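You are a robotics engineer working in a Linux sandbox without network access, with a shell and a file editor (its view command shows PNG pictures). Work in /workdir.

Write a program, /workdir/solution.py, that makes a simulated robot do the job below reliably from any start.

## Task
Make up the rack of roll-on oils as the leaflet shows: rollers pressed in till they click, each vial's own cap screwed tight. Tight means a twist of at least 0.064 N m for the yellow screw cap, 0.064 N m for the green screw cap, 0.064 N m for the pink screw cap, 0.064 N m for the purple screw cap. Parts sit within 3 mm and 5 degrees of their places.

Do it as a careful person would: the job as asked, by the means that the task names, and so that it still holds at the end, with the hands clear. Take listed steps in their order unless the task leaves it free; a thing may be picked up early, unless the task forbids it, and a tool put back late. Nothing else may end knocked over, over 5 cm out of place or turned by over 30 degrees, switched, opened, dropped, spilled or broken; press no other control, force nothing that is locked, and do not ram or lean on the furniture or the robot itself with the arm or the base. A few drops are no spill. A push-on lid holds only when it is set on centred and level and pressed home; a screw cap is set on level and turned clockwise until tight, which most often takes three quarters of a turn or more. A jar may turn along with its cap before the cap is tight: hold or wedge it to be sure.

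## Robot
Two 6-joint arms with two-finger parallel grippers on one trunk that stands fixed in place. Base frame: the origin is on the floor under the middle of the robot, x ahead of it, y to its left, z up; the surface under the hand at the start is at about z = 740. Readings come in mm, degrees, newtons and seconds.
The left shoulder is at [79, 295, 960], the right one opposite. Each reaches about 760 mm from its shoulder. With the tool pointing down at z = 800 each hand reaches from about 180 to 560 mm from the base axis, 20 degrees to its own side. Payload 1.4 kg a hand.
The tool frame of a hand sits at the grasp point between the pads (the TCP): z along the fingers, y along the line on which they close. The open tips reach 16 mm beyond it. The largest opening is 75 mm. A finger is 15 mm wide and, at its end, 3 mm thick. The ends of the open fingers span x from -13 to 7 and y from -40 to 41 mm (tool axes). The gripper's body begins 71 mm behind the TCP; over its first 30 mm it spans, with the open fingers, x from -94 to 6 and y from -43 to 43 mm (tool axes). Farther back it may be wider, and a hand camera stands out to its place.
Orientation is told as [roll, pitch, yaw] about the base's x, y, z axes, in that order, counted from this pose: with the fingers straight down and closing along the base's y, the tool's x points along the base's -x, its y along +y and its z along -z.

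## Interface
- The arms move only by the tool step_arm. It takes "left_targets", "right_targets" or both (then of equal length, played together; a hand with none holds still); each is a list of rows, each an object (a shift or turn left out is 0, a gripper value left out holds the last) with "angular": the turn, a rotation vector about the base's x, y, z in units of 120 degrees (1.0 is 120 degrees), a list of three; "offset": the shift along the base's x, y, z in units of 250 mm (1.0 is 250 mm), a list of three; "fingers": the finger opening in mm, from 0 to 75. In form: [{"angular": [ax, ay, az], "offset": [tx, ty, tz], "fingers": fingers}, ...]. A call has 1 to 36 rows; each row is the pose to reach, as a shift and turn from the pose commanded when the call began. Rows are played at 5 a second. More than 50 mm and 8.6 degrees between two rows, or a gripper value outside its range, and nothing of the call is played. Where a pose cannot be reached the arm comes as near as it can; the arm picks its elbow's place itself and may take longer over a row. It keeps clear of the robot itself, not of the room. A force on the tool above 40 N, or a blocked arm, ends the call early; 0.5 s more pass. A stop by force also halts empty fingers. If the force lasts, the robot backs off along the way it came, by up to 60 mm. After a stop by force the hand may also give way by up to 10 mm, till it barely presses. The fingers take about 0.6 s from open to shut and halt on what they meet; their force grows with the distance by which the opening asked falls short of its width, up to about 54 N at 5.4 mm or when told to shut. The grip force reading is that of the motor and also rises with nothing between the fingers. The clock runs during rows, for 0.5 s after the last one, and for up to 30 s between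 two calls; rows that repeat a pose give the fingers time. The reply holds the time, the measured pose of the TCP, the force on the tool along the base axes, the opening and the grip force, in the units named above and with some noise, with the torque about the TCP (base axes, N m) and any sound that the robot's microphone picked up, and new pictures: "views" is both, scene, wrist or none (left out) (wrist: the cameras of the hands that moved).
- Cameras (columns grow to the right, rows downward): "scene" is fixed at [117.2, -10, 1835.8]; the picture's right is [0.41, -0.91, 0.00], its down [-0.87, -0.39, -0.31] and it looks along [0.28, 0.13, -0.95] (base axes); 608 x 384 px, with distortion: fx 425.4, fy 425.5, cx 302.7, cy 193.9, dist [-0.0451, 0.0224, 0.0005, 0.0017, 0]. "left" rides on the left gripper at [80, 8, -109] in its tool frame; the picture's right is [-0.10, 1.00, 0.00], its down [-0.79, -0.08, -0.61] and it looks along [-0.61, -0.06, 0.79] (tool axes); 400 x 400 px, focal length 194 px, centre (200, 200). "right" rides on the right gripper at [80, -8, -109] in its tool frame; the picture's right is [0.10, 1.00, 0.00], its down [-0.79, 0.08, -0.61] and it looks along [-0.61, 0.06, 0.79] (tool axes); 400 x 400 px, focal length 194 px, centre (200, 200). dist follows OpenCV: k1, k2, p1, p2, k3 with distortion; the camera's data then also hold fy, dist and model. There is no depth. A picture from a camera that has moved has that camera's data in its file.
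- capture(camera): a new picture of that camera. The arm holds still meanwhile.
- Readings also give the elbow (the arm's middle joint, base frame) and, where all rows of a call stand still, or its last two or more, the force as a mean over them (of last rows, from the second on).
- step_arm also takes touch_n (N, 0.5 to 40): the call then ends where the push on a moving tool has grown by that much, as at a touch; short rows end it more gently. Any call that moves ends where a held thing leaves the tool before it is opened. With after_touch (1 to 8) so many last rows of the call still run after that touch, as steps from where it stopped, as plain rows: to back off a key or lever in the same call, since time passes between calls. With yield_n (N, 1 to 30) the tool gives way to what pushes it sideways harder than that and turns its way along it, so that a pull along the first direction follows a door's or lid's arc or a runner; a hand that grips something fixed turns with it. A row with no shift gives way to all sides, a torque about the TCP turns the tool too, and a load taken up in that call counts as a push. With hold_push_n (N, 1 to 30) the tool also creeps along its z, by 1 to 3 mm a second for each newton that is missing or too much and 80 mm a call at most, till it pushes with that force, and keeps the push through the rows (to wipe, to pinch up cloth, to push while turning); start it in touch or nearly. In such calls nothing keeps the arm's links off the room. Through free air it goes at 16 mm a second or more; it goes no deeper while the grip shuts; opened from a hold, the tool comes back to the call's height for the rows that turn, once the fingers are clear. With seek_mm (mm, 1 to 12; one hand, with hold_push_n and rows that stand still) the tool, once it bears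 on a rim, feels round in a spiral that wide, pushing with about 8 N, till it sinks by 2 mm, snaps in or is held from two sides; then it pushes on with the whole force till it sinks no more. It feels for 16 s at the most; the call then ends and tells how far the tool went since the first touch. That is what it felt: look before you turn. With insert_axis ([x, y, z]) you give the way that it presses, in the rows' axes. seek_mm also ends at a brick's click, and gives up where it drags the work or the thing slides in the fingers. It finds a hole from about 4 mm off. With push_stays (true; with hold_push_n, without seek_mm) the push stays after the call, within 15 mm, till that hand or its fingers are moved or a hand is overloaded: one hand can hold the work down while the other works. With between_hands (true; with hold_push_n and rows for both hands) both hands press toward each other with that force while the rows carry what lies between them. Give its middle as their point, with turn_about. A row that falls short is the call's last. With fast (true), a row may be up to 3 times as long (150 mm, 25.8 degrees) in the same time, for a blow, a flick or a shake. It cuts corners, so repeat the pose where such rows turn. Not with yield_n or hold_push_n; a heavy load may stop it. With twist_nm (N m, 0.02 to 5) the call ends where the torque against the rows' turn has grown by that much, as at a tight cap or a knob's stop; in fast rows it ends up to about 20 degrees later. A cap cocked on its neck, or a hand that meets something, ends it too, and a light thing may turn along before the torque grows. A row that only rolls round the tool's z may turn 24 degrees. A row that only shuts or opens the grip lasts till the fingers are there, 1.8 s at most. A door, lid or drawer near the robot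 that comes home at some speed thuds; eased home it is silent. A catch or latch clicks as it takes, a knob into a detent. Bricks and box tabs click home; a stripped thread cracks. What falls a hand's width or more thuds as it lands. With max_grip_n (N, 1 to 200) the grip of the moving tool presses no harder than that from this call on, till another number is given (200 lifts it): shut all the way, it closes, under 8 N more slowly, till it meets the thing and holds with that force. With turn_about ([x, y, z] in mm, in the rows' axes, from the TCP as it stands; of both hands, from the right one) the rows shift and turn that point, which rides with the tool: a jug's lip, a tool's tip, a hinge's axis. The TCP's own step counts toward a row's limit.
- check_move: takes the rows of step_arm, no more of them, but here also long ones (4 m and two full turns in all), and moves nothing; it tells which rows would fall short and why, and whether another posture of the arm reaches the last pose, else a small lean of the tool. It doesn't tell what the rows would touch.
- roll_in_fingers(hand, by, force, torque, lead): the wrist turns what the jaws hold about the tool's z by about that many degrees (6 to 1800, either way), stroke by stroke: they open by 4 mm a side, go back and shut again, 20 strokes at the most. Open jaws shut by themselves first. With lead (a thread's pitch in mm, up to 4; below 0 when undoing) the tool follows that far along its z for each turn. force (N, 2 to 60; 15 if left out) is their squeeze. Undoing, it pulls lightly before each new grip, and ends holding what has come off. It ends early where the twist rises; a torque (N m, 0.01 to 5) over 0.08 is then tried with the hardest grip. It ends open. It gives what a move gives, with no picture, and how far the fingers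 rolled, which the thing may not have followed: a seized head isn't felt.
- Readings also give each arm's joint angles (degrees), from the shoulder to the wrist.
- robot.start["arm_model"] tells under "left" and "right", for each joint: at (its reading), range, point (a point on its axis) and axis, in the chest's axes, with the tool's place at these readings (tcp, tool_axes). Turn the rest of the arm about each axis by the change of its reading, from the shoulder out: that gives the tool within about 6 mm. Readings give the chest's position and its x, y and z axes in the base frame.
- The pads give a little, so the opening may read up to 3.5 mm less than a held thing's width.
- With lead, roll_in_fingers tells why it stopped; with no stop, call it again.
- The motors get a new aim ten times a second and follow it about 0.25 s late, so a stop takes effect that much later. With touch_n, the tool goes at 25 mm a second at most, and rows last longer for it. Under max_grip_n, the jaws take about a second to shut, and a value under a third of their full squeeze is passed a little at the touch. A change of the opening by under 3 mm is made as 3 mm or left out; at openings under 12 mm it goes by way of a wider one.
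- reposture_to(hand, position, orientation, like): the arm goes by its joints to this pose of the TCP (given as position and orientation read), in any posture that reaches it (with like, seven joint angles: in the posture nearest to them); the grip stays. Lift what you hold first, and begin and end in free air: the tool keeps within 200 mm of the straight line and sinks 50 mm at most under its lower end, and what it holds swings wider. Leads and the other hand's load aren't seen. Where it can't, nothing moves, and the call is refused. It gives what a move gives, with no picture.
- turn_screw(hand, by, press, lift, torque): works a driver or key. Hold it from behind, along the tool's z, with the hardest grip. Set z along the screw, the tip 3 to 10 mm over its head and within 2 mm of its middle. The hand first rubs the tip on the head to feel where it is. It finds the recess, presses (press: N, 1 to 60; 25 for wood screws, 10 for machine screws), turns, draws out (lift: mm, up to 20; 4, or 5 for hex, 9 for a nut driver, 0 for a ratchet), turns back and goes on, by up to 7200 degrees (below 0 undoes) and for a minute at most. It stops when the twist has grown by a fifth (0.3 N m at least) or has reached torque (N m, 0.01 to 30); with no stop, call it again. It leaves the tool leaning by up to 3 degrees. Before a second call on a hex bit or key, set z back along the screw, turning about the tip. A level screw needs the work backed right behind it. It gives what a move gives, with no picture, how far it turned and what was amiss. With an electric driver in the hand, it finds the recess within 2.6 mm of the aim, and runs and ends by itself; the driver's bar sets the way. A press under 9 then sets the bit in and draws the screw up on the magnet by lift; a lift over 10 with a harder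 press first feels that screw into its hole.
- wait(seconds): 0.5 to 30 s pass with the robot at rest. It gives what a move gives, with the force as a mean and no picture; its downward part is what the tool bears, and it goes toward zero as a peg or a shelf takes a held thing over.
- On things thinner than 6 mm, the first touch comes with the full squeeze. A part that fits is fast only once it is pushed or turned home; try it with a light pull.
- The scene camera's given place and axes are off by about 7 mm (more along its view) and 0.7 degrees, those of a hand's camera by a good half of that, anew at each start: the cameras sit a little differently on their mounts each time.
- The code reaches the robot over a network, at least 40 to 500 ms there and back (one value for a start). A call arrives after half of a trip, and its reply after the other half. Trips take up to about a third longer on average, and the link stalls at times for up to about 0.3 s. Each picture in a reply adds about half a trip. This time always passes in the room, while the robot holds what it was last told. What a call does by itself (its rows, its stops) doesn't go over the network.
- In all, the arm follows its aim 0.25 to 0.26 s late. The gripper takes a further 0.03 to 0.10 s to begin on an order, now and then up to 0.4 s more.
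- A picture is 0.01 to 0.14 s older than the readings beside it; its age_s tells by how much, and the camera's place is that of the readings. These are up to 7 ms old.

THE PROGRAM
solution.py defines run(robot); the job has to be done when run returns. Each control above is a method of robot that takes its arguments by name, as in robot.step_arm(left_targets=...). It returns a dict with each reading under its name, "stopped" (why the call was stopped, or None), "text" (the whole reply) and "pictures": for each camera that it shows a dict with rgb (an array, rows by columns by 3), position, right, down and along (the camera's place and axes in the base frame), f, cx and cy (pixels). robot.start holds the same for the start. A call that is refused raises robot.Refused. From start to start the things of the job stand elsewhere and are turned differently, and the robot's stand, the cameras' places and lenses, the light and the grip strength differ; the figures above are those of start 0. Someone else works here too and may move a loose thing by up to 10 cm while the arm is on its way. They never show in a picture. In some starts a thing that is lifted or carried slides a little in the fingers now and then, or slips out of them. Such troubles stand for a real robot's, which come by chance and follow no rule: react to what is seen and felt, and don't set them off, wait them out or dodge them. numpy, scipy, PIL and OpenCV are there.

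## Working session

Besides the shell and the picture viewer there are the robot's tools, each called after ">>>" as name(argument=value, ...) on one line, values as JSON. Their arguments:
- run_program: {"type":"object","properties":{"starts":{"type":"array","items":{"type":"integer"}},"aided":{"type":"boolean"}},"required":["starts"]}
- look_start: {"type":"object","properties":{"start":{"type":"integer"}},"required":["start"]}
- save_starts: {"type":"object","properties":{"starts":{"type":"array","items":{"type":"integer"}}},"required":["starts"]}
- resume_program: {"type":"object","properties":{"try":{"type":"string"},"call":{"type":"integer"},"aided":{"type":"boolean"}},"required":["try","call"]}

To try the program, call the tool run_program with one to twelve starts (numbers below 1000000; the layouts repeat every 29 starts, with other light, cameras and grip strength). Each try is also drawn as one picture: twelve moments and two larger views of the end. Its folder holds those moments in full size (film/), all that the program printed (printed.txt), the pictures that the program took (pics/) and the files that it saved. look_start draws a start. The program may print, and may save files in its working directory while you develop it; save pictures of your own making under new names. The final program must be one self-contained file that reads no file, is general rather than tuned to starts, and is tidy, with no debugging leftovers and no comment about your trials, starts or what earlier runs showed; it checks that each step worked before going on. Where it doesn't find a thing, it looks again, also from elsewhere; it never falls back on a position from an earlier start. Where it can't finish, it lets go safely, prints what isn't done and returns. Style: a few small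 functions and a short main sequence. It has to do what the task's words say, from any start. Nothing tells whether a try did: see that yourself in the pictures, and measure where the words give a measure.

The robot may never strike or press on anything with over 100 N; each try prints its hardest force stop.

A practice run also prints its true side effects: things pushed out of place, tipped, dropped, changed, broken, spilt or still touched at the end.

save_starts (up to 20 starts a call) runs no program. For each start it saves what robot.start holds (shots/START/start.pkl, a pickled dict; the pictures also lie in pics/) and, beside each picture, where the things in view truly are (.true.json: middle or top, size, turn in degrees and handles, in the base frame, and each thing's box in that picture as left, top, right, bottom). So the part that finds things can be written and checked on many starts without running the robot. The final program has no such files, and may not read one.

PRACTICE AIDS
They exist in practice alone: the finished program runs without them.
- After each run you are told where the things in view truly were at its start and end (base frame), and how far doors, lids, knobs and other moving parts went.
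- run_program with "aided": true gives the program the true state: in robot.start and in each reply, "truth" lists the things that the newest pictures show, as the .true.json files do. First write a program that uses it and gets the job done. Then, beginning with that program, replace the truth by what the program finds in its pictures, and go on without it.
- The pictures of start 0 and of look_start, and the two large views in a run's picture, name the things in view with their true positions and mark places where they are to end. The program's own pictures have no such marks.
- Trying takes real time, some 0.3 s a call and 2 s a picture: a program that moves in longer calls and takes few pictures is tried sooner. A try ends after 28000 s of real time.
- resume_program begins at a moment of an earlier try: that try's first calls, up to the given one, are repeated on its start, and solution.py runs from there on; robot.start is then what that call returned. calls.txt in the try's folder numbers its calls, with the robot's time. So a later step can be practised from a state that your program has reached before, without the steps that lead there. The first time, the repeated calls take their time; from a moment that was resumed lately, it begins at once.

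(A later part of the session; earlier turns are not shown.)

```bash
cd /workdir/dev; cat src/40_calibration.py
```

```text
# ---------------------------------------------------------------- calibration

# Mean and spread of what makes the tool and its camera lie elsewhere than the motors say.
ARM_TERMS = {'zero': ([0] * 6, [0.7, 0.8, 0.8, 4, 2.5, 4]),
             'sag': ([0, 0.1, 0.05, 0.6, 0.5, 0], [0.001, 0.15, 0.15, 0.3, 0.3, 0.001]),
             'play': ([0] * 6, [0.12, 0.07, 0.07, 0.12, 0.12, 0.12]),
             'stand': ([0, 0, -4, 0, -0.7, 0], [15, 5, 10, 0.3, 0.5, 0.001]),
             'tip': ([0] * 3, [1, 1, 3]),
             'mount': ([0] * 6, [4, 4, 5, 0.3, 0.3, 0.3])}
UNKNOWN_PLACE = (30.0, 30.0, 8.0)


@dataclass
class Edges:
    """Points on a thing's edges, in its own frame, with their direction and the way to the layer's side."""
    owner: str
    layer: str
    points: np.ndarray
    along: np.ndarray
    toward: np.ndarray


def straight_edges(owner, layer, segments, spacing):
    """Edges along segments, each given as start, end and the way to the layer's side."""
    rows = []
    for start, end, toward in segments:
        count = max(1, int(np.linalg.norm(end - start) / spacing))
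        rows += [(start + (end - start) * (k + 0.5) / count, unit(end - start), toward) for k in range(count)]
    return Edges(owner, layer, *np.array(rows, float).transpose(1, 0, 2))


def box_edges(name, eye):
    """Where a box meets the board's colour, as seen from a point in the box's frame."""
    length, width, foot, top = BOXES[name]
    corners = np.array([(length, width, 0), (-length, width, 0), (-length, -width, 0), (length, -width, 0)], float)
    outward = np.array([(0, 1, 0), (-1, 0, 0), (0, -1, 0), (1, 0, 0)], float)
    faces_eye = ((eye - corners) * outward).sum(1) > 0
    segments = []
    for k in range(4):
        level = UP * (foot if faces_eye[k] and name != 'board' else top)
        segments.append((corners[k] + level, corners[(k + 1) % 4] + level, outward[k] * (-1 if name == 'board' else 1)))
        if name != 'board' and faces_eye[k] != faces_eye[k - 1]:
            segments.append((corners[k] + UP * foot, corners[k] + UP * top, outward[k if faces_eye[k] else k - 1] * 1e-3
                             + outward[k - 1 if faces_eye[k] else k]))
    return straight_edges(name, 'board', segments, 9 if name == 'board' else 5)


def dot_edges(colour, eye):
    """The part of a coloured dot's rim that shows over the walls of the empty base."""
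    outward = ring(12)
    points = np.array([SLOT_X[colour], 0, FLOOR_Z]) + DOT_RADIUS * outward
    at_rim = points + (eye - points) * (BOXES['base'][3] - FLOOR_Z) / (eye[2] - FLOOR_Z)
    shown = (np.abs(at_rim[:, :2]) < (102, 20)).all(1)
    return Edges('base', colour, points[shown], np.cross(UP, outward)[shown], -outward[shown])


def finger_edges(opening):
    """The outline of the open fingers' ends, as their own camera sees it."""
    segments = []
    for sign, finger in zip((1, -1), finger_corners(opening, FINGER_DEPTH[:6]) + [0, 0, 0]):
        inward, gap = np.array([0.0, -sign, 0]), np.array([0, 0.3 * sign, 0])
        segments += [(a[1], b[1], inward) for a, b in zip(finger, finger[1:])]
        segments += [(a[3] + gap, b[3] + gap, -inward) for a, b in zip(finger, finger[1:])]
        segments += [(finger[0, 0] + gap, finger[0, 3] + gap, -inward), (finger[0, 0], finger[0, 1], -UP)]
    return straight_edges('tool', 'dark', segments, 2)


class Calibration:
    """A Kalman filter on both arms' errors and on the places of the boxes, fed with the edges in pictures."""

    def __init__(self):
        terms = {(side, name): term for side in HAND for name, term in ARM_TERMS.items()}
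        terms.update({name: ([0, 0, 0], UNKNOWN_PLACE) for name in BOXES})
        ends = np.cumsum([len(mean) for mean, _ in terms.values()])
        self.index = {key: np.arange(end - len(terms[key][0]), end) for key, end in zip(terms, ends)}
        self.state = np.concatenate([mean for mean, _ in terms.values()]).astype(float)
        self.covariance = np.diag(np.concatenate([spread for _, spread in terms.values()]) ** 2)
        self.last_q = {}
        self.boxes = set()
        self.dots_show = True

    def stand(self, side, state):
        error = state[self.index[side, 'stand']]
        return shift(*shoulder(side) + error[:3]) @ turn(*error[3:]) @ shift(*-shoulder(side))

    def joint_errors(self, side, levers, state):
        return state[self.index[side, 'zero']] + state[self.index[side, 'play']] + state[self.index[side, 'sag']] * levers

    def tool(self, side, q, levers=None, state=None):
        """The tool's true pose at the readings q."""
        state = self.state if state is None else state
        levers = weight_levers(side, q) if levers is None else levers
        pose = forward(side, q + self.joint_errors(side, levers, state))[0]
        return self.stand(side, state) @ pose @ shift(*state[self.index[side, 'tip']])

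    def mount(self, side, state=None):
        error = (self.state if state is None else state)[self.index[side, 'mount']]
        return shift(*error[:3]) @ turn(*error[3:]) @ camera_mount(side)

    def true_joints(self, side, poses):
        return backward(side, inverse(self.stand(side, self.state)) @ poses @ shift(*-self.state[self.index[side, 'tip']]))

    def readings(self, side, pose):
        """The readings at which the tool truly has this pose."""
        q = self.true_joints(side, pose)
        if np.isnan(q).any():
            raise Trouble('a pose is out of reach')
        first = q - self.joint_errors(side, weight_levers(side, q), self.state)
        return q - self.joint_errors(side, weight_levers(side, first), self.state)

    def leeway(self, side, poses):
        """How many degrees each pose keeps from the nearest end of a joint; below 0 out of reach."""
        true = self.true_joints(side, poses)
        read = true - self.state[self.index[side, 'zero']]
        room = np.minimum(np.minimum(true, read) - JOINT_LOW, JOINT_HIGH - np.maximum(true, read))
        return np.nan_to_num(room.min(-1), nan=-90.0)

    def box(self, name, state=None):
        x, y, heading = (self.state if state is None else state)[self.index[name]]
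        return shift(x, y) @ turn(z=heading)

    def set_box(self, name, place, spread=(5, 5, 2)):
        """Starts afresh with a box at x, y and heading."""
        index = self.index[name]
        self.state[index] = place
        self.covariance[index, :] = self.covariance[:, index] = 0
        self.covariance[index, index] = np.square(spread)
        self.boxes.add(name)

    def loosen(self, name, spread):
        self.covariance[self.index[name], self.index[name]] += np.square(spread)

    def moved(self, side, q):
        """The joints' play is forgotten as the arm moves on."""
        travel = np.abs(q - self.last_q.get(side, q + 90))
        kept = np.ones(len(self.state))
        index = self.index[side, 'play']
        kept[index] = np.exp(-travel / 2 - travel.max() / 30)
        self.state *= kept
        self.covariance *= np.outer(kept, kept)
        self.covariance[index, index] += (1 - kept[index] ** 2) * np.square(ARM_TERMS['play'][1])
        self.last_q[side] = q

    def place(self, picture, margin=2):
        tool = self.tool(picture.side, picture.q, picture.levers)
        picture.place(tool, tool @ self.mount(picture.side), margin)

    def views(self, picture, owners, state):
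        """The picture's camera in the frame of each owner."""
        mount = self.mount(picture.side, state)
        camera = self.tool(picture.side, picture.q, picture.levers, state) @ mount
        return {owner: mount if owner == 'tool' else inverse(self.box(owner, state)) @ camera for owner in owners}

    def match(self, picture, owners, span):
        """For each owner: its edge points that were found in the picture, their pixels and normals."""
        views, matches = self.views(picture, owners, self.state), []
        for owner, view in views.items():
            eye = view[:3, 3]
            groups = [finger_edges(picture.opening) if owner == 'tool' else box_edges(owner, eye)]
            if owner == 'base' and self.dots_show:
                groups += [dot_edges(colour, eye) for colour in COLOURS]
            for edges in groups:
                pixels = project(view, edges.points)
                shown = ((pixels > 4) & (pixels < PIXELS - 5)).all(1)
                if shown.sum() < 2:
                    continue
                points, pixels = edges.points[shown], pixels[shown]
                normals = unit(project(view, points + 0.1 * edges.along[shown]) - pixels) @ [[0, -1], [1, 0]]
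                normals *= np.sign(((project(view, points + 0.1 * edges.toward[shown]) - pixels) * normals).sum(1))[:, None]
                found, sound = find_edges(picture, picture.layers[edges.layer], pixels, normals, span)
                if owner != 'tool':
                    sound &= sample(picture.free, found) > 0.99
                matches.append((owner, points[sound], found[sound], normals[sound]))
        return matches

    def misfit(self, picture, matches, state):
        views = self.views(picture, {owner for owner, *_ in matches}, state)
        return np.concatenate([np.zeros(0)] + [((project(views[owner], points) - found) * normals).sum(1)
                                               for owner, points, found, normals in matches])

    def solve(self, prior, measures, scale):
        """One robust Gauss-Newton step on measures, each a function of the state and the indices that it uses."""
        information = np.linalg.inv(self.covariance)
        gradient = information @ (self.state - prior)
        for measure, used in measures:
            misfit = measure(self.state)
            slopes = np.array([measure(self.state + 1e-3 * np.eye(len(self.state))[k]) - misfit for k in used]) * 1e3
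            weighted = slopes / (1 + (misfit / scale) ** 2) ** 2 / (2 * scale) ** 2
            information[np.ix_(used, used)] += weighted @ slopes.T
            gradient[used] += weighted @ misfit
        self.state = self.state - np.linalg.solve(information, gradient)
        return np.linalg.inv(information)

    def used(self, side, owners):
        return np.concatenate([self.index[side, name] for name in ARM_TERMS] + [self.index[o] for o in owners if o != 'tool'])

    def learn(self, picture, owners, spans=(6, 3, 2)):
        """Takes in a picture. Tells for each owner how many of its edge points fit."""
        self.moved(picture.side, picture.q)
        prior = self.state.copy()
        for span in spans:
            self.place(picture, int(span / 2) + 2)
            matches = self.match(picture, owners, span)
            measure = (lambda state: self.misfit(picture, matches, state), self.used(picture.side, owners))
            covariance = self.solve(prior, [measure], span / 3)
        self.covariance = (covariance + covariance.T) / 2
        self.place(picture)
        return {owner: int((np.abs(self.misfit(picture, [m for m in matches if m[0] == owner], self.state)) < 1).sum())
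                for owner in owners}

    def find_board(self, pictures):
        """A first rough calibration that lays the green area's outline in all pictures on one rectangle."""
        for picture in pictures:
            self.place(picture, 12)
        green, wood = (mosaic(pictures, BOARD_Z, layer) for layer in ('board', 'wood'))
        place, score = best_place([(green - wood, patch(340, 120)), (wood - green, patch(380, 160) - patch(340, 120))],
                                  range(-105, -74, 3))
        if score < 0.5:
            raise Trouble('the board is not in view')
        self.set_box('board', place, UNKNOWN_PLACE)
        outlines = [board_outline(picture, self.box('board')) for picture in pictures]

        def off_outline(picture, outline):
            def measure(state):
                points = on_level(self.views(picture, ['board'], state)['board'], outline, BOARD_Z)
                return (np.abs(points[:, :2]) - BOXES['board'][:2]).max(1)
            return measure, self.used(picture.side, ['board'])

        prior = self.state.copy()
        for scale in (40, 25, 15, 8, 5, 3, 2):
            self.solve(prior, [off_outline(p, o) for p, o in zip(pictures, outlines)], scale)


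def board_outline(picture, board):
    """Pixels on the outer border of the board's colour."""
    green = cv2.morphologyEx(((picture.layers['board'] > 0.5) * picture.free).astype(np.uint8), cv2.MORPH_OPEN, np.ones((5, 5)))
    contours = [c[:, 0] for c in cv2.findContours(green, cv2.RETR_EXTERNAL, cv2.CHAIN_APPROX_NONE)[0] if cv2.contourArea(c) > 400]
    view = inverse(board) @ picture.camera
    contours = [c for c in contours if (np.abs(on_level(view, c, BOARD_Z)[:, :2]) < (400, 180)).all(1).mean() > 0.8]
    if not contours:
        return np.zeros((0, 2))
    pixels = np.concatenate(contours)
    hull = np.zeros_like(green)
    paint(hull, pixels)
    outer = grow(1 - hull, 2) * (1 - grow(np.pad(1 - picture.free[1:-1, 1:-1], 1, constant_values=1), 4))
    return pixels[outer[pixels[:, 1], pixels[:, 0]] > 0][::4].astype(float)


# ---------------------------------------------------------------- finding the boxes

CELL = 3.0
GRID = np.stack(np.meshgrid(np.arange(180, 800, CELL), np.arange(-560, 700, CELL)), -1)


def mosaic(pictures, z, layer):
    """A layer as it would look from above if all lay at the height z; near and steep views count most."""
    points = np.dstack([GRID, np.full(GRID.shape[:2], z)])
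    total, weights = 0, 0.02
    for picture in pictures:
        pixels = project(picture.camera, points)
        weight = sample(picture.free, pixels) * unit(picture.camera[:3, 3] - points)[..., 2] ** 4
        total, weights = total + weight * sample(picture.layers[layer], pixels), weights + weight
    return (total / weights).astype(np.float32)


def patch(half_length, half_width, x=0.0):
    """A rectangle on a square grid, with its length along the columns."""
    along, across = np.meshgrid(*[np.arange(-135, 136) * CELL] * 2)
    return (ramp(np.abs(along - x) - half_length, 1.5, -1.5) * ramp(np.abs(across) - half_width, 1.5, -1.5)).astype(np.float32)


def best_place(pairs, headings, allowed=True):
    """The x, y and heading at which mosaics have the highest means over their patches, and the sum of these means."""
    reach = 1 + int(max(np.hypot(*(np.argwhere(shape) - 135).T).max() for _, shape in pairs))
    best = (None, -np.inf)
    for heading in headings:
        matrix = cv2.getRotationMatrix2D((135, 135), -heading, 1) + [[0, 0, reach - 135]] * 2
        score = sum(cv2.filter2D(image, -1, cv2.warpAffine(shape, matrix, (2 * reach + 1,) * 2) / shape.sum(),
                                 borderType=cv2.BORDER_CONSTANT) for image, shape in pairs)
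        cell = np.unravel_index(np.argmax(np.where(allowed, score, -9)), score.shape)
        if score[cell] > best[1]:
            best = ((*GRID[cell], heading), score[cell])
    return best


def search_box(name, pictures, allowed):
    """The rough place of the base, the plate or the block, and how well the pictures agree with it."""
    length, width, foot, top = BOXES[name]
    level = 0.4 * foot + 0.6 * top
    green, own = mosaic(pictures, level, 'board'), mosaic(pictures, level, 'plate' if name == 'plate' else 'wood')
    pairs = [(own - green, patch(length, width)), (0.5 * green - 0.5 * own, patch(length + 14, width + 14) - patch(length + 3, width + 3))]
    if name == 'base':
        pairs += [(0.5 * mosaic(pictures, FLOOR_Z, colour), patch(10, 10, x)) for colour, x in SLOT_X.items()]
    return best_place(pairs, range(0, 360 if name == 'base' else 180, 4), allowed)


def search_leaflet(pictures):
    """The frame of the leaflet's foot, with y toward its back."""
    white, wood = (mosaic(pictures, TABLE_Z + 2, layer) for layer in ('white', 'wood'))
    behind, before = (np.roll(patch(LEAFLET_HALF_WIDTH, 12), rows, 0) for rows in (4, -4))
    (x, y, heading), score = best_place([(white - wood, behind), (wood - white, before)], np.arange(-110, -69, 1.5), GRID[..., 0] > 600)
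    return shift(x, y) @ turn(z=heading) if score > 0.4 else None
```

```bash
cd /workdir/dev; cat src/50_arm.py src/60_room.py src/65_parts.py
```

```text
# ---------------------------------------------------------------- moving an arm

STIFFNESS = np.radians([80.0, 80, 80, 10, 10, 10])
SHAKE = np.array([0.45, 1.1, -1.1, 0.6, 0.55, 0.6])
PARKED = {side: tool_pose((230, 500 * side, 960), 50 * side) for side in HAND}


def joint_path(side, corners, step=35):
    """Even steps of the joints from the first corner through the others, each short enough for a row."""
    path = []
    for start, end in zip(corners, corners[1:]):
        poses = [forward(side, q)[0] for q in np.linspace(start, end, 5)]
        longest = max(max(np.linalg.norm(b[:3, 3] - a[:3, 3]) / step, np.linalg.norm(turn_between(a, b)) / 7.5)
                      for a, b in zip(poses, poses[1:]))
        path += list(np.linspace(start, end, int(4 * longest) + 2)[1:])
    return path


def shaken(path, strength=0.6, fading=8):
    """A path with a slight shaking that keeps the joints from sticking, and that dies away at the path's end."""
    rows = [*path, *[path[-1]] * fading]
    shares = [strength] * len(path) + list(np.linspace(max(strength, 0.8), 0, fading))
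    return [q + SHAKE * share * (-1) ** k for k, (q, share) in enumerate(zip(rows, shares))]


class Arm:
    """Takes true poses, sends the rows that lead there and keeps the newest readings."""

    def __init__(self, robot, side, calibration):
        self.robot, self.side, self.name, self.calibration = robot, side, HAND[side], calibration
        self.cast = None
        self.note(robot.reposture_to(hand=self.name, position=list(PARKED[side][:3, 3]), orientation=[0, 0, 50 * side]))
        self.aim = backward(side, PARKED[side])

    def note(self, reply):
        roll, pitch, yaw = reply[f'{self.name}_orientation']
        read = shift(*reply[f'{self.name}_position']) @ turn(z=yaw) @ turn(y=pitch) @ turn(x=roll) @ FINGERS_DOWN
        self.q = backward(self.side, read)
        self.opening = reply[f'{self.name}_grip_width']
        self.force = np.array(reply.get(f'{self.name}_mean force', reply[f'{self.name}_ft_force']))
        self.reply = reply

    @property
    def tool(self):
        return self.calibration.tool(self.side, self.q)

    def play(self, path, fingers=None, **options):
        """Plays joint angles as rows. Tells why it was stopped, if it was."""
        for first in range(0, len(path), 36):
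            start, part = forward(self.side, self.aim)[0], path[first:first + 36]
            rows = [{'offset': list((pose[:3, 3] - start[:3, 3]) / 250), 'angular': list(turn_between(start, pose) / 120),
                     **({} if fingers is None else {'fingers': float(fingers)})}
                    for pose in (forward(self.side, q)[0] for q in part)]
            self.note(self.robot.step_arm(**{f'{self.name}_targets': rows}, **options))
            self.aim = part[-1]
            if self.reply['stopped'] or 'the measured one' in self.reply['text']:
                self.aim = self.q
                return self.reply['stopped'] or 'out of reach'
        return None

    def line(self, pose, step):
        """The joints' path along a straight line from where the arm aims to a pose."""
        start = self.calibration.tool(self.side, self.aim)
        count = int(max(np.linalg.norm(pose[:3, 3] - start[:3, 3]) / step, np.linalg.norm(turn_between(start, pose)) / 5)) + 1
        return [self.calibration.readings(self.side, blend(start, pose, k / count)) for k in range(1, count + 1)]

    def slide(self, pose, step=12, fingers=None):
        path = self.line(pose, step)
        return self.play(path + path[-1:], fingers)

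    def ease(self, pose, step=6, fingers=None):
        """Goes straight to a pose and comes to rest right there."""
        return self.play(shaken(self.line(pose, step)), fingers)

    def leaning(self, pose, force, point=(0, 0, 0)):
        """The aim at which the soft joints keep the tool at a pose while a point of it pushes with a force."""
        q = self.calibration.readings(self.side, pose)
        joints = forward(self.side, self.calibration.true_joints(self.side, pose))[1]
        at = carry(inverse(self.calibration.stand(self.side, self.calibration.state)) @ pose, point)
        return q + np.cross(joints[:, 1], at - joints[:, 0]) @ force / 1000 / STIFFNESS

    def grip(self, opening, force=200, rows=2):
        return self.play([self.aim] * rows, opening, max_grip_n=force)

    def picture(self):
        reply = self.robot.capture(camera=self.name)
        picture = Picture(self.side, reply['pictures'][self.name]['rgb'], self.q, self.opening, self.cast)
        self.cast = picture.cast
        self.calibration.place(picture)
        return picture


# ---------------------------------------------------------------- room to move

# Foot, top and radius of the cylinders that each kind of part fills; its frame lies in the middle of its foot.
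CYLINDERS = {'vial': ((0, 59, 14.5), (59, 74, 9.7)), 'roller': ((0, 8, 6.6), (8, 22, 8.4)), 'cap': ((0, 29, 13),)}
LENGTH = {'vial': 74.0, 'roller': 22.0, 'cap': 29.0, 'plate': 14.0}
LEAFLET_HALF_WIDTH, LEAFLET_LEAN = 210, 36
PAD_END = TIP_Z + 2.4


@dataclass(eq=False)
class Part:
    kind: str
    colour: str
    pose: np.ndarray = None

    @property
    def name(self):
        return self.kind if self.kind in ('roller', 'plate') else f'{self.colour} {self.kind}'

    @property
    def middle(self):
        return carry(self.pose, UP * LENGTH[self.kind] / 2)

    def skin(self):
        """Points on its outside, in its own frame."""
        if self.kind == 'plate':
            return box_corners(np.linspace(-113, 113, 20), (-23, 0, 23), (0,))
        return np.concatenate([ring(8) * radius + UP * z for foot, top, radius in CYLINDERS[self.kind]
                               for z in np.linspace(foot, top, int((top - foot) / 15) + 2)])


def hand_skin(opening, side):
    """Points on the outside of the fingers, the gripper's body, the wrist and the camera."""
    corners = finger_corners(opening, (0, 5, 10, 16, 23, 31, 42, 55, 68, 82))
    corners[:, 0, :, 2] = PAD_END
    across = [corners[:, :, 1] + share * (corners[:, :, 2] - corners[:, :, 1]) for share in (0.25, 0.5, 0.75)]
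    body = box_corners(np.linspace(-94, 6, 7), np.linspace(-45, 45, 6), (-68,))
    sides = box_corners((-94, -44, 6), (-45, 0, 45), (-100,))
    wrist = [ring(8) * 36 + (-44, 0, z) for z in (-130, -170, -200)]
    camera = carry(camera_mount(side), box_corners((-17, 0, 17), (-15, 0, 15), (2, -24)))
    rod = box_corners((10, 25, 40, 55), (8 * side,), (-118,))
    return np.concatenate([points.reshape(-1, 3) for points in (corners, *across, body, sides, *wrist, camera, rod)])


def outside(excess):
    """The distance from a box, given how far a point lies beyond it along each axis."""
    return np.sqrt(sum(np.maximum(each, 0) ** 2 for each in excess)) + np.minimum(np.maximum.reduce(excess), 0)


class Room:
    """What stands where."""

    def __init__(self, calibration):
        self.calibration = calibration
        self.parts = []
        self.leaflet = None
        self.plate_seated = False

    def ground(self, places):
        """The height of what parts rest on at places: the table, the board or the holes of the block."""
        heights = np.full(len(places), TABLE_Z)
        for name, height, inset in (('board', BOARD_Z, 0), ('block', BLOCK_FLOOR_Z, 8)):
            local = carry(inverse(self.calibration.box(name)), places * (1, 1, 0))
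            heights[(np.abs(local[:, :2]) + inset < BOXES[name][:2]).all(1)] = height
        return heights

    def from_box(self, name, points):
        length, width, _, top = BOXES[name]
        x, y, z = carry(inverse(self.calibration.box(name)), points).T
        top = LEDGE_Z + 14 if name == 'base' and self.plate_seated else top
        return outside([np.abs(x) - length, np.abs(y) - width, z - top])

    def from_ground(self, points):
        return np.minimum(points[:, 2] - TABLE_Z, self.from_box('board', points))

    def from_things(self, points, but=()):
        """The distance of each point from the nearest thing that stands on the board or the table."""
        distance = np.full(len(points), 99.0)
        if self.leaflet is not None:
            along, behind, z = carry(inverse(self.leaflet), points).T
            lean = np.radians(LEAFLET_LEAN)
            distance = outside([np.abs(along) - LEAFLET_HALF_WIDTH - 10, (z - TABLE_Z) * np.sin(lean) - behind * np.cos(lean)])
        low = np.flatnonzero(points[:, 2] < 880)
        for name in self.calibration.boxes - {'board', *but}:
            distance[low] = np.minimum(distance[low], self.from_box(name, points[low]))
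        for part in self.parts:
            if part.pose is not None and part not in but:
                near = low[(np.abs(points[low] - part.middle) < 70).all(1)]
                x, y, z = carry(inverse(part.pose), points[near]).T
                for foot, top, radius in CYLINDERS[part.kind]:
                    distance[near] = np.minimum(distance[near], outside([np.hypot(x, y) - radius, foot - z, z - top]))
        return distance

    def gaps(self, poses, skin, but=()):
        """For each pose of a skin, its least distance from the ground and from other things."""
        points = (skin @ poses[:, :3, :3].transpose(0, 2, 1) + poses[:, None, :3, 3]).reshape(-1, 3)
        return (self.from_ground(points).reshape(len(poses), len(skin)).min(1),
                self.from_things(points, but).reshape(len(poses), len(skin)).min(1))


# ---------------------------------------------------------------- finding the round parts

# Each kind's surface as turned stretches: their look, then radius and height at the start and at the end.
SURFACES = {'vial': (('oil', 0, 2, 12.5, 2), ('oil', 12.5, 2, 12.5, 30.5), ('band', 14.6, 30.5, 14.6, 52.5), ('oil', 12.5, 51, 0, 51)),
            'cap': (('dim', 0, 0, 10.5, 0), ('plain', 10.5, 0, 12.9, 0), ('plain', 12.9, 0, 12.9, 29), ('plain', 12.9, 29, 0, 29)),
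            'roller': (('plain', 0, 0, 6.4, 0), ('plain', 6.6, 0, 6.6, 8), ('plain', 6.6, 8, 8.4, 8), ('plain', 8.4, 8, 8.4, 16.5),
                       ('plain', 8.4, 16.5, 5, 18.5), ('dim', 4.6, 18.5, 3.3, 20.7), ('dim', 3.3, 20.7, 0, 22))}
WIDEST = {'vial': (14.6, 30.5, 52.5), 'cap': (12.9, 0, 29), 'roller': (8.4, 8, 16.5)}

SHADING, NORM = 0.7, 0.7
DISC = cv2.getStructuringElement(cv2.MORPH_ELLIPSE, (5, 5))

# The tilts at which each kind comes to rest, with the height of its middle above the ground.
RESTS = {'vial': ((0, 37), (90, 14.5)), 'cap': ((0, 14.5), (90, 13), (180, 14.5)), 'roller': ((0, 11), (90, 8.4), (135, 9.2))}


@cache
def surface(kind, pitch):
    """Points on a kind's surface, their outward normals with the length of their area, and their looks."""
    points, normals, looks = [], [], []
    for look, *ends in SURFACES[kind]:
        start, end = np.reshape(ends, (2, 2))
        count = int(np.linalg.norm(end - start) / pitch) + 1
        outward, up = (end - start)[::-1] * (1, -1) / count
        for k in range(count):
            radius, z = start + (end - start) * (k + 0.5) / count
            around = carry(turn(z=137.5 * k), ring(int(2 * np.pi * radius / pitch) + 4))
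            points.append(around * radius + UP * z)
            normals.append((around * outward + UP * up) * 2 * np.pi * radius / len(around))
            looks += [look] * len(around)
    return np.concatenate(points).astype(np.float32), np.concatenate(normals).astype(np.float32), np.array(looks)


def agreement(part, poses, pictures, pitch):
    """For each pose: by how many pixels the pictures speak for a part there, and how many it would cover."""
    points, normals, looks = surface(part.kind, pitch)
    radius, foot, top = WIDEST[part.kind]
    rise = np.clip(points[:, 2], foot, top) - points[:, 2]
    votes, area = np.zeros((2, len(poses)))
    for picture in pictures:
        views = (inverse(poses) @ picture.camera).astype(np.float32)
        rays = views[:, None, :3, 3] - points
        seen = -rays @ views[:, :3, :3]
        depth = np.maximum(seen[..., 2], 20)
        pixels = seen[..., :2] * (FOCAL / depth[..., None]) + CENTRE
        share = rise / (rays[..., 2] + 1e-6)
        hidden = (share > 0) & (np.hypot(*(points[:, :2] + share[..., None] * rays[..., :2]).T).T < radius)
        weight = np.maximum((rays * normals).sum(2), 0) * FOCAL ** 2 / depth ** 3 * ~hidden * sample(picture.free, pixels)
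        own, layers = picture.layers[part.colour], picture.layers
        shares = {'plain': own, 'dim': np.maximum(own, 0.8 * layers['dark']), 'oil': layers['oil'], 'band': np.maximum(own, 0.8 * layers['white'])}
        shown = np.zeros_like(weight)
        for look in set(looks):
            shown[:, looks == look] = sample(shares[look], pixels[:, looks == look])
        area += weight.sum(1)
        votes += (weight * (2 * shown - 1)).sum(1)
        if part.kind != 'vial':
            lit = np.where(looks == 'dim', -0.8, poses[:, 2, :3] @ unit(normals).T)
            core = weight * sample(cv2.erode(cv2.morphologyEx(own, cv2.MORPH_CLOSE, DISC), DISC), pixels) ** 2
            votes += SHADING * (weight * shown).sum(1) * correlation(lit, sample(picture.light, pixels), core)
    return votes, area


def correlation(first, second, weights):
    weights = weights / (weights.sum(1, keepdims=True) + 1e-6)
    first, second = (each - (weights * each).sum(1, keepdims=True) for each in (first, second))
    return (weights * first * second).sum(1) / np.sqrt(((weights * first ** 2).sum(1) + 0.02) * ((weights * second ** 2).sum(1) + 0.005))


def resting(room, kind, rest, places):
    """The poses of a part at rest, with its middle and heading at places."""
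    (tilt, height), poses = rest, np.zeros((len(places), 4, 4))
    cos, sin = np.cos(np.radians(places[:, 2])), np.sin(np.radians(places[:, 2]))
    poses[:, 0, 0], poses[:, 0, 1], poses[:, 1, 0], poses[:, 1, 1], poses[:, 2, 2], poses[:, 3, 3] = cos, -sin, sin, cos, 1, 1
    poses[:, :2, 3], poses[:, 2, 3] = places[:, :2], room.ground(places) + height
    return poses @ turn(y=tilt) @ shift(z=-LENGTH[kind] / 2)


def combinations(*values):
    return np.stack(np.meshgrid(*values, indexing='ij'), -1).reshape(-1, len(values)).astype(float)


def climb(score, start, steps, rounds):
    """Seeks the highest score near start, with ever shorter steps."""
    best, moves = np.array(start, float), combinations(*[(0, -step, step) if step else (0,) for step in steps])
    for _ in range(4 * rounds):
        k = np.argmax(score(best + moves))
        best += moves[k]
        if k == 0:
            moves, rounds = moves / 2, rounds - 1
        if rounds == 0:
            break
    return best


def best_views(pictures, point, count):
    """The pictures that show a point largest."""
    shown = [p for p in pictures if sample(p.free, project(p.camera, point + 12 * ring(6))).mean() > 0.6]
    return sorted(shown, key=lambda p: np.linalg.norm(p.camera[:3, 3] - point))[:count]


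def fit_at_rest(room, part, spot, pictures, reach=8):
    """The pose at rest near a spot that the pictures speak for most, with the votes for it and the area in view."""
    pitch = WIDEST[part.kind][0] / 8
    pictures, found = best_views(pictures, np.r_[spot[:2], 765], 5), []
    for rest in RESTS[part.kind]:
        def score(places, coarse=1):
            return agreement(part, resting(room, part.kind, rest, places), pictures, coarse * pitch)[0]

        turns = rest[0] % 180 > 0
        places = combinations(*[(-reach, 0, reach)] * 2, range(0, 360 if turns else 1, 20)) + (*spot[:2], 0)
        if part.kind == 'vial' and turns:
            places[:, :2] -= 4.5 * np.c_[np.cos(np.radians(places[:, 2])), np.sin(np.radians(places[:, 2]))]
        rough = climb(lambda places: score(places, 2.5), places[np.argmax(score(places, 2.5))], (4, 4, 10 * turns), 2)
        for flip in (0, 180)[:1 + turns]:
            place = climb(score, rough + (0, 0, flip), (1.6, 1.6, 8 * turns), 4)
            pose = resting(room, part.kind, rest, place[None])
            found.append((*np.ravel(agreement(part, pose, pictures, pitch)), pose[0]))
    return sorted(found, key=lambda each: -each[0] / (each[1] + 1) ** NORM)
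```

```bash
cd /workdir/dev; cat src/68_plan.py src/70_job.py; cat devhooks.py build.py off.py mech.py
```

```text
# ---------------------------------------------------------------- planning grips

HOVER, MOVE_COST = 45.0, 4.0
WIDTH = {'vial': 29.0, 'roller': 16.8, 'cap': 25.8, 'plate': 25.5}
SPARE = {'vial': 14.0, 'roller': 12.0, 'cap': 13.0, 'plate': 24.5}

# Where the fingers may hold each kind: the height on its axis, how far from their ends, and the cost of that choice.
HOLDS = {'vial': ((50, 13, 0), (44, 9, 1)), 'roller': ((14.5, 5.5, 0), (12.8, 3, 1)),
         'cap': ((19, 11, 0), (16, 7, 1)), 'plate': ((14, 7, 0),)}


@dataclass
class Grip:
    """A part's pose in the tool's frame, its width there, and how far the fingers lean against its axis."""
    hold: np.ndarray
    width: float
    lean: float
    cost: float


def grips(kind):
    """The ways to hold a kind: the plate by its middle bridge, the others across and, if short, end to end."""
    leans = range(0, 46, 5) if kind == 'plate' else (*range(-50, 61, 5), *range(70, 141, 10), *range(-140, -59, 10))
    across = turn(z=90) if kind == 'plate' else np.eye(4)
    ways = [Grip(shift(-1, 0, PAD_END - depth) @ inverse(tool_pose((0, 0, height), 0, lean)) @ across, WIDTH[kind], lean, cost)
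            for lean in leans for height, depth, cost in HOLDS[kind]]
    if kind in ('roller', 'cap'):
        length, depth = LENGTH[kind], HOLDS[kind][-1][1]
        ways += [Grip(shift(-1, 0, PAD_END - depth) @ turn(x=lean) @ shift(z=-length / 2), length, lean, 4) for lean in (-90, 90)]
    return ways


def best_tools(room, side, part, pose, ways, but=()):
    """For each way to hold a part at a pose: the best pose of the tool round the part's axis, and its cost."""
    spins = np.array([turn(z=angle) for angle in ((0, 180) if part.kind == 'plate' else np.arange(0, 360, 7.5))])
    tools = pose @ spins @ inverse(np.array([way.hold for way in ways]))[:, None]
    leeway = np.minimum(*(room.calibration.leeway(side, shift(z=up) @ tools) for up in (0, HOVER)))
    costs = np.where((leeway > 3) & (tools[..., 2, 2] < -0.4), 8 * ramp(leeway, 18, 3) ** 2, np.inf)
    widths = np.array([[way.width] for way in ways])
    for width in np.unique(widths):
        tried = np.isfinite(costs) & (widths == width)
        ground, things = room.gaps(tools[tried], hand_skin(width + SPARE[part.kind], side), (part, part.kind, *but))
        joints = room.calibration.true_joints(side, tools[tried])
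        costs[tried] += (np.where((ground > 0) & (things > 2), 1.5 * ramp(ground, 3, 0) + 8 * ramp(things, 12, 2) ** 2, np.inf)
                         + (joints[:, 5] / 100) ** 2 + ((joints[:, 4] - 90) / 60) ** 2 + (tools[tried][:, 2, 1] / 0.25) ** 2)
    return tools[np.arange(len(ways)), costs.argmin(1)], costs.min(1)


def free_spots(room, part, count):
    """Level places within easy reach of both arms that lie well away from other things and from each other."""
    spots = combinations(range(300, 561, 20), range(-240, 241, 20), (BOARD_Z + 10,))
    level = np.ptp([room.ground(spots + LENGTH[part.kind] * 0.8 * way) for way in ring(8)], axis=0) == 0
    merit = np.minimum(room.from_things(spots, (part,)), 90) - 0.15 * np.linalg.norm(spots - (330, 0, 760), axis=1) - 999 * ~level
    chosen = []
    for _ in range(count):
        chosen.append(spots[np.argmax(merit)])
        merit[np.linalg.norm(spots - chosen[-1], axis=1) < 90] = -999
    return np.array(chosen) * (1, 1, 0)


def next_move(room, part, goal, but=()):
    """The arm, the grip and the place of the first move on the best way to a goal; the last move starts upright."""
    ways = grips(part.kind)
    leans = np.array([way.lean for way in ways])

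    def costs(pose, but=()):
        return np.array([best_tools(room, side, part, pose, ways, but)[1] + [way.cost / 2 for way in ways] for side in HAND])

    places, tables = [goal], [costs(goal, but) + np.where((leans >= 0) & (leans <= 45), ((leans - 10) / 14) ** 2, np.inf)]
    start = costs(part.pose)
    for tier in range(1 if part.kind == 'plate' else 3):
        if tier:
            spots = free_spots(room, part, 4 // tier)
            spots = np.concatenate([spots + UP * heading for heading in range(0, 360 if tier == 2 else 1, 45)])
            places += list(resting(room, part.kind, RESTS[part.kind][tier - 1], spots))
            tables += [costs(pose) for pose in places[len(tables):]]
        links = (np.array([start, *tables[1:]])[:, None] + np.array(tables)) + MOVE_COST
        links[[pose[2, 2] < 0.99 for pose in (part.pose, *places[1:])], 0] = np.inf
        onward = np.r_[0, np.full(len(places) - 1, np.inf)]
        for _ in range(3):
            onward[1:] = (links[1:].min((2, 3)) + onward).min(1)
        total = links[0] + onward[:, None, None]
        if total.min() < MOVE_COST * (tier + 2.2):
            break
    if not np.isfinite(total.min()):
        raise Trouble(f'there is no way to grip the {part.name}')
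    place, side, way = np.unravel_index(np.argmin(total), total.shape)
    return list(HAND)[side], ways[way], places[place], total.min()


# ---------------------------------------------------------------- hands at work

SURVEY = {LEFT: ((340, 440, -30, -15), (500, 440, -90, -15), (500, 260, -120, -15), (500, 150, -25, 25),
                 (500, 80, 90, -15), (500, 200, 90, -15), (500, 380, 120, -15)),
          RIGHT: ((420, -380, -90, -15), (420, -140, -90, -15), (340, -20, 0, 0), (500, -280, 0, 25),
                  (500, -320, 90, -15), (540, -260, 120, -15), (500, -140, 120, -15))}
SQUEEZE = {'vial': 25, 'roller': 30, 'cap': 20, 'plate': 30}


class Bench:
    """Both arms and what they know of the room."""

    def __init__(self, robot):
        self.robot = robot
        self.calibration = Calibration()
        self.room = Room(self.calibration)
        self.arms = {side: Arm(robot, side, self.calibration) for side in HAND}
        self.held = self.hold = None

    def park(self, arm):
        self.go(arm, PARKED[arm.side], alone=False)

    def go(self, arm, pose, fingers=None, alone=True):
        """Takes the tool to a pose through free air, over the things on the way, after the other arm has made room."""
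        other = self.arms[-arm.side]
        if alone and np.linalg.norm(other.tool[:3, 3] - PARKED[other.side][:3, 3]) > 70:
            self.park(other)
        start, end = arm.aim, self.calibration.readings(arm.side, pose)
        skin = hand_skin(max(arm.opening, fingers or 0), arm.side)
        if self.held and alone:
            skin = np.concatenate([skin, carry(self.hold, self.held.skin())])
        best = None
        for lift in (0, 3, 6, 9, 13, 18):
            raised = np.array([0, -lift, 0, 0, 0, 0])
            path = joint_path(arm.side, [start, start + raised, end + raised, end] if lift else [start, end])
            dense = joint_path(arm.side, [start, *path], 10)
            gaps = np.minimum(*self.room.gaps(np.array([self.calibration.tool(arm.side, q) for q in [start, *dense]]), skin,
                                              (self.held, self.held.kind) if self.held else ()))
            steps = np.arange(len(gaps))
            wanted = np.minimum(22, np.minimum(gaps[0] - 3 + steps, gaps[-1] - 3 + steps[::-1]))
            shortfall = (wanted - gaps).max()
            if best is None or shortfall < best[0]:
                best = shortfall, path
            if shortfall <= 0:
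                break
        return arm.play(best[1] + best[1][-1:], fingers)

    def look(self, arm, spans=(6, 3, 2)):
        picture = arm.picture()
        owners = [*self.calibration.boxes] + ['tool'] * (arm.opening > 70)
        picture.support = self.calibration.learn(picture, owners, spans)
        return picture

    def survey(self):
        """Looks the whole table over with both hands' cameras."""
        pictures = []
        for side, arm in self.arms.items():
            for x, y, heading, lean in SURVEY[side]:
                self.go(arm, tool_pose((x, y, 930), heading, lean), 75)
                pictures.append(arm.picture())
            self.calibration.learn(pictures[-1], ['tool'], (14, 8, 4, 2))
        self.calibration.find_board(pictures)
        for picture in pictures:
            self.calibration.place(picture, 8)
        near = (np.abs(carry(inverse(self.calibration.box('board')), np.dstack([GRID, GRID[..., 0]]))[..., :2]) < (350, 140)).all(-1)
        for name in ('base', 'plate', 'block'):
            self.calibration.set_box(name, search_box(name, pictures, near)[0])
        for picture in pictures:
            self.calibration.learn(picture, [*self.calibration.boxes, 'tool'], (8, 4, 2))
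        self.room.leaflet = search_leaflet(pictures)
        return pictures


import pickle, time, traceback
np.set_printoptions(precision=2, suppress=True, linewidth=170)
class Spy:
    def __init__(s, robot):
        s.r = robot; s.start = robot.start; s.Refused = robot.Refused; s.log = [dict(name='start', args={}, o=robot.start)]; s.notes=[]; s.truths={}
        s.seen(robot.start)
    def seen(s,o):
        if o.get('truth'): s.truth=o['truth']
    def __getattr__(s, name):
        if name.startswith('__'): raise AttributeError(name)
        def call(**k):
            o = getattr(s.r, name)(**k); s.log.append(dict(name=name, args=k, o=o)); s.seen(o); return o
        return call
    def note(s, tag, **k): s.notes.append(dict(tag=tag, call=len(s.log)-1, **k))
    def save(s): pickle.dump(dict(log=s.log, notes=s.notes), open('log.pkl', 'wb'))
def spied(f):
    def run(robot):
        spy = Spy(robot)
        try: f(spy)
        except Exception: traceback.print_exc()
        finally: spy.save(); print('calls',len(spy.log)-1,'cpu',round(time.process_time()))
    return run
def truth_of(things,name): return [t for t in things if name in t['name']]
import io
def checkpoint(robot,name,obj):
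    class Q(pickle.Pickler):
        def persistent_id(s,o):
            if o is robot: return 'robot'
            if isinstance(o,type) and globals().get(o.__name__) is o: return 'class '+o.__name__
    with open(f'cp_{name}.pkl','wb') as f: Q(f).dump(obj)
    print('checkpoint',name,'call',len(robot.log)-1)
def restore(robot,path):
    class U(pickle.Unpickler):
        def persistent_load(s,k): return robot if k=='robot' else globals()[k[6:]]
    return U(open(path,'rb')).load()
def said(arm):
    skip=('time_s','left_','right_','chest','left joints','right joints')
    return ' | '.join(l for l in arm.reply['text'].split('\n') if l and not l.startswith(skip))
import sys,glob,os
src=''.join(open(f).read() for f in sorted(glob.glob('/workdir/dev/src/[0-9]*.py')))
open('/workdir/dev/lib.py','w').write(src)
if len(sys.argv)>1:
    extra='' if sys.argv[1]=='final' else ''.join('\n\n'+open('/workdir/dev/'+f).read() for f in ['devhooks.py']+sys.argv[1:])
    head='' if sys.argv[1]=='final' else "import os\nos.environ['OMP_NUM_THREADS']=os.environ['OPENBLAS_NUM_THREADS']='1'\n"
    open('/workdir/solution.py','w').write(head+src.rstrip()+'\n'+extra)
import os;os.environ['OMP_NUM_THREADS']=os.environ['OPENBLAS_NUM_THREADS']='1'
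from lib import *
import pickle,time,lib,sys
from mont import mont
np.set_printoptions(precision=2,suppress=True,linewidth=170)
def readq(o,side):
    h=HAND[side];r,p,y=o[h+'_orientation'];return backward(side,shift(*o[h+'_position'])@turn(z=y)@turn(y=p)@turn(x=r)@FINGERS_DOWN)
def load(run):
    D=pickle.load(open(f'/workdir/runs/{run}/log.pkl','rb'))
    return (D,[]) if isinstance(D,list) else (D['log'],D['notes'])
def pictures(L):
    pics=[];cast={1:None,-1:None};last=None
    for i,e in enumerate(L):
        if 'left_position' in e['o']: last=e['o']
        for side,h in HAND.items():
            if h in e['o'].get('pictures',{}):
                pics.append(Picture(side,e['o']['pictures'][h]['rgb'],readq(last,side),last[h+'_grip_width'],cast[side]));cast[side]=pics[-1].cast;pics[-1].call=i
    return pics
def truth(L):
    d={}
    for e in L:
        for t in e['o'].get('truth',[]):d.setdefault((t['name'],tuple(np.round(np.array(t['centre'])/8))),t)
    return list(d.values())
def big(p,s): return cv2.resize(p.rgb[...,::-1].astype(np.uint8),None,fx=s,fy=s,interpolation=cv2.INTER_CUBIC)
def dots(im,uv,s,col=(255,0,255),r=12):
    for u in uv.reshape(-1,2):
        if np.abs(u).max()<1000:cv2.circle(im,tuple(np.round(((u+.5)*s-.5)*16).astype(int)),r,col,-1,cv2.LINE_AA,4)
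def survey(n):
    D=pickle.load(open('/workdir/dev/survey.pkl','rb'))[n];L,N=load(f'012_start{n}');P=pictures(L)[2:]
    c=Calibration();c.state,c.covariance,c.last_q=D['state'];c.boxes=set(BOXES)
    for p,(t,cam) in zip(P,D['cams']):p.place(t,cam)
    room=Room(c);room.leaflet=D['leaf']
    T=[dict(t,kind=k,colour=t['name'].split()[0] if k!='roller' else 'white',mid=carry(D['W'],t['centre']),yaw=t['yaw']+np.degrees(np.arctan2(D['W'][1,0],D['W'][0,0]))) for t in D['T'] for k,key in (('vial','vial'),('cap','cap'),('roller','roller insert')) if key in t['name']]
    return c,room,P,T
STARTS=(58,61,62,64,65,66,69,74,75,78,82,85)
def cropat(p,pt,mm=45,size=130):
    uv=project(p.camera,pt);d=(pt-p.camera[:3,3])@p.camera[:3,2];s=size/(2*mm*FOCAL/d)
    M=np.array([[s,0,size/2-s*uv[0]],[0,s,size/2-s*uv[1]]]);return cv2.warpAffine(p.rgb[...,::-1].astype(np.uint8),M,(size,size),flags=cv2.INTER_CUBIC),M
def nearest(P,pt,n):
    ok=[p for p in P if sample(p.free,project(p.camera,pt[None]))[0]>.99 and (np.abs(project(p.camera,pt)-200)<188).all()]
    return sorted(ok,key=lambda p:np.linalg.norm(p.camera[:3,3]-pt))[:n]
def outline(im,M,p,kind,pose,col=(255,0,255)):
    for look,r0,z0,r1,z1 in SURFACES[kind]:
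        for r,z in ((r0,z0),(r1,z1)):
            if r>0:
                uv=project(p.camera,carry(pose,ring(24)*r+UP*z))@M[:,:2].T+M[:,2];cv2.polylines(im,[np.round(uv*16).astype('i4')],True,col,1,cv2.LINE_AA,4)
    return im
def layerim(p,L,M,size): return cv2.cvtColor(cv2.warpAffine((L*255).clip(0,255).astype('u1'),M,(size,size),flags=cv2.INTER_CUBIC),cv2.COLOR_GRAY2BGR)
def true_frame(b,T):
    tb=truth_of(T,'board')[0];B=b.calibration.box('board');return B@inverse(shift(*tb['centre'][:2])@turn(z=tb['yaw']+(180 if B[1,0]>0 else 0)))
def load_truth(b,T):
    W=b.W=true_frame(b,T)
    for t in T:
        for kind,key in (('vial','vial'),('cap','cap'),('roller','roller insert')):
            if key in t['name']: b.room.parts.append(Part(kind,t['name'].split()[0] if kind!='roller' else 'white',W@shift(*t['centre'][:2],t['foot_top_z'][0])))
def show(b,tag,arm,ref=None):
    t=arm.tool;lag=forward(arm.side,arm.aim)[0][:3,3]-forward(arm.side,arm.q)[0][:3,3]
    print(tag,'err' if ref is not None else 'at',(t[:3,3]-(ref[:3,3] if ref is not None else 0)).round(1),turn_between(ref,t).round(1) if ref is not None else '','F',arm.force.round(0),'o',arm.opening,said(arm))
def snap(b,arm,tag,learn=True):
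    p=b.look(arm) if learn else arm.picture();b.robot.note(tag,side=arm.side,camera=p.camera,tool=p.tool,W=b.W,boxes={k:b.calibration.box(k) for k in b.calibration.boxes},hold=b.hold,held=b.held and (b.held.kind,b.held.colour));return p
def tr(b,*names,near=None):
    print('   TRUE',[(t['name'],t['centre'],t['yaw'],t['tilt'],*[v for k,v in t.items() if k not in('name','centre','yaw','tilt','size','foot_top_z','box')]) for n in names for t in truth_of(b.robot.truth,n) if near is None or np.hypot(*(np.array(t['centre'])-near)[:2])<25])
def true_middle(b,part,guess):
    T=[carry(b.W,t['centre']) for t in truth_of(b.robot.truth,{'roller':'roller insert','plate':'plate'}.get(part.kind,part.kind))]
    return min(T,key=lambda c:np.linalg.norm(c-guess))
def true_hold(b,arm):
    part=b.held;part.pose=arm.tool@b.hold;d=true_middle(b,part,part.middle)-part.middle;print('   inhand corr',d.round(1))
    if np.linalg.norm(d)<15: b.hold=inverse(arm.tool)@shift(*d)@part.pose
def plan(b,part,target,but=(),sides=(1,-1),ideal=0,weight=1/20):
    G=grips(part.kind);best=None
    for s in sides:
        t0,c0=best_tools(b.room,s,part,part.pose,[g.hold for g in G]);t1,c1=best_tools(b.room,s,part,target,[g.hold for g in G],but)
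        c=c0+c1+np.array([g.cost+((g.lean-ideal)*weight)**2 for g in G]);k=c.argmin()
        if best is None or c[k]<best[0]: best=c[k],b.arms[s],G[k]
    print('plan',part.name,round(best[0],1),best[1].name,best[2].lean);return best[1:]
def tool_for(b,arm,part,pose,hold,but=()):
    t,c=best_tools(b.room,arm.side,part,pose,[hold],but);return t[0]
def pick(b,arm,part,g,refresh=None):
    tool=tool_for(b,arm,part,part.pose,g.hold);b.go(arm,shift(z=HOVER)@tool,75)
    if refresh: refresh(0)
    snap(b,arm,'prepick')
    if refresh: refresh(1)
    tool=tool_for(b,arm,part,part.pose,g.hold)
    arm.ease(tool,fingers=WIDTH[part.kind]+SPARE[part.kind]);show(b,' down',arm,tool)
    arm.grip(0,SQUEEZE[part.kind],6);show(b,' grip',arm,tool)
    hold=inverse(arm.tool)@part.pose;c=carry(hold,UP*HOLDS[part.kind][0][0]);hold=shift(y=-c[1])@hold
    b.held,b.hold=part,hold;arm.slide(shift(z=HOVER)@arm.tool,12);snap(b,arm,'held')
def release(b,arm,by=None):
    part=b.held;part.pose=arm.tool@b.hold;arm.grip(arm.opening+(by or SPARE[part.kind]),rows=3);b.held=None;arm.play(shaken(arm.line(shift(z=HOVER)@arm.tool,6),fading=1))
def slot(b,colour,z): return b.calibration.box('base')@shift(SLOT_X[colour],0,z)
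def find(b,kind,colour): return [p for p in b.room.parts if p.kind==kind and p.colour==colour]
def through(arm,tools,step=1.5,deg=1.5):
    path=[]
    for a,c in zip(tools,tools[1:]):
        n=int(max(np.linalg.norm(c[:3,3]-a[:3,3])/step,np.linalg.norm(turn_between(a,c))/deg))+1
        path+=[arm.calibration.readings(arm.side,blend(a,c,k/n)) for k in range(1,n+1)]
    return path
def about(point,rot): return shift(*point)@rot@shift(*-np.array(point,float))
def press(b,arm,tool,forces,point,tag='press',rows=3):
    for f in forces:
        q=arm.leaning(tool,np.array([0,0,-f]),point)
        path=list(np.linspace(arm.aim,q,rows+1)[1:])
        arm.play(shaken(path,0.5,4));show(b,f' {tag} {f}',arm,tool)
def stroke(b,arm,tool,axis,angle,force,pitch=0,step=6,shake=0.3):
    n=int(abs(angle)/step)+1;point=carry(inverse(tool),axis)
    tools=[shift(z=pitch*angle*k/n/360)@about(axis,turn(z=angle*k/n))@tool for k in range(1,n+1)]
    arm.play(shaken([arm.leaning(t,np.array([0,0,-force]),point) for t in tools],shake,2));return tools[-1]
def yaws(b,colour):
    v,c=[truth_of(b.robot.truth,f'{colour} {k}') for k in ('oil','screw')]
    return [(t[0]['centre'],t[0]['yaw'],t[0]['tilt']) if t else None for t in (v,c)]
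```

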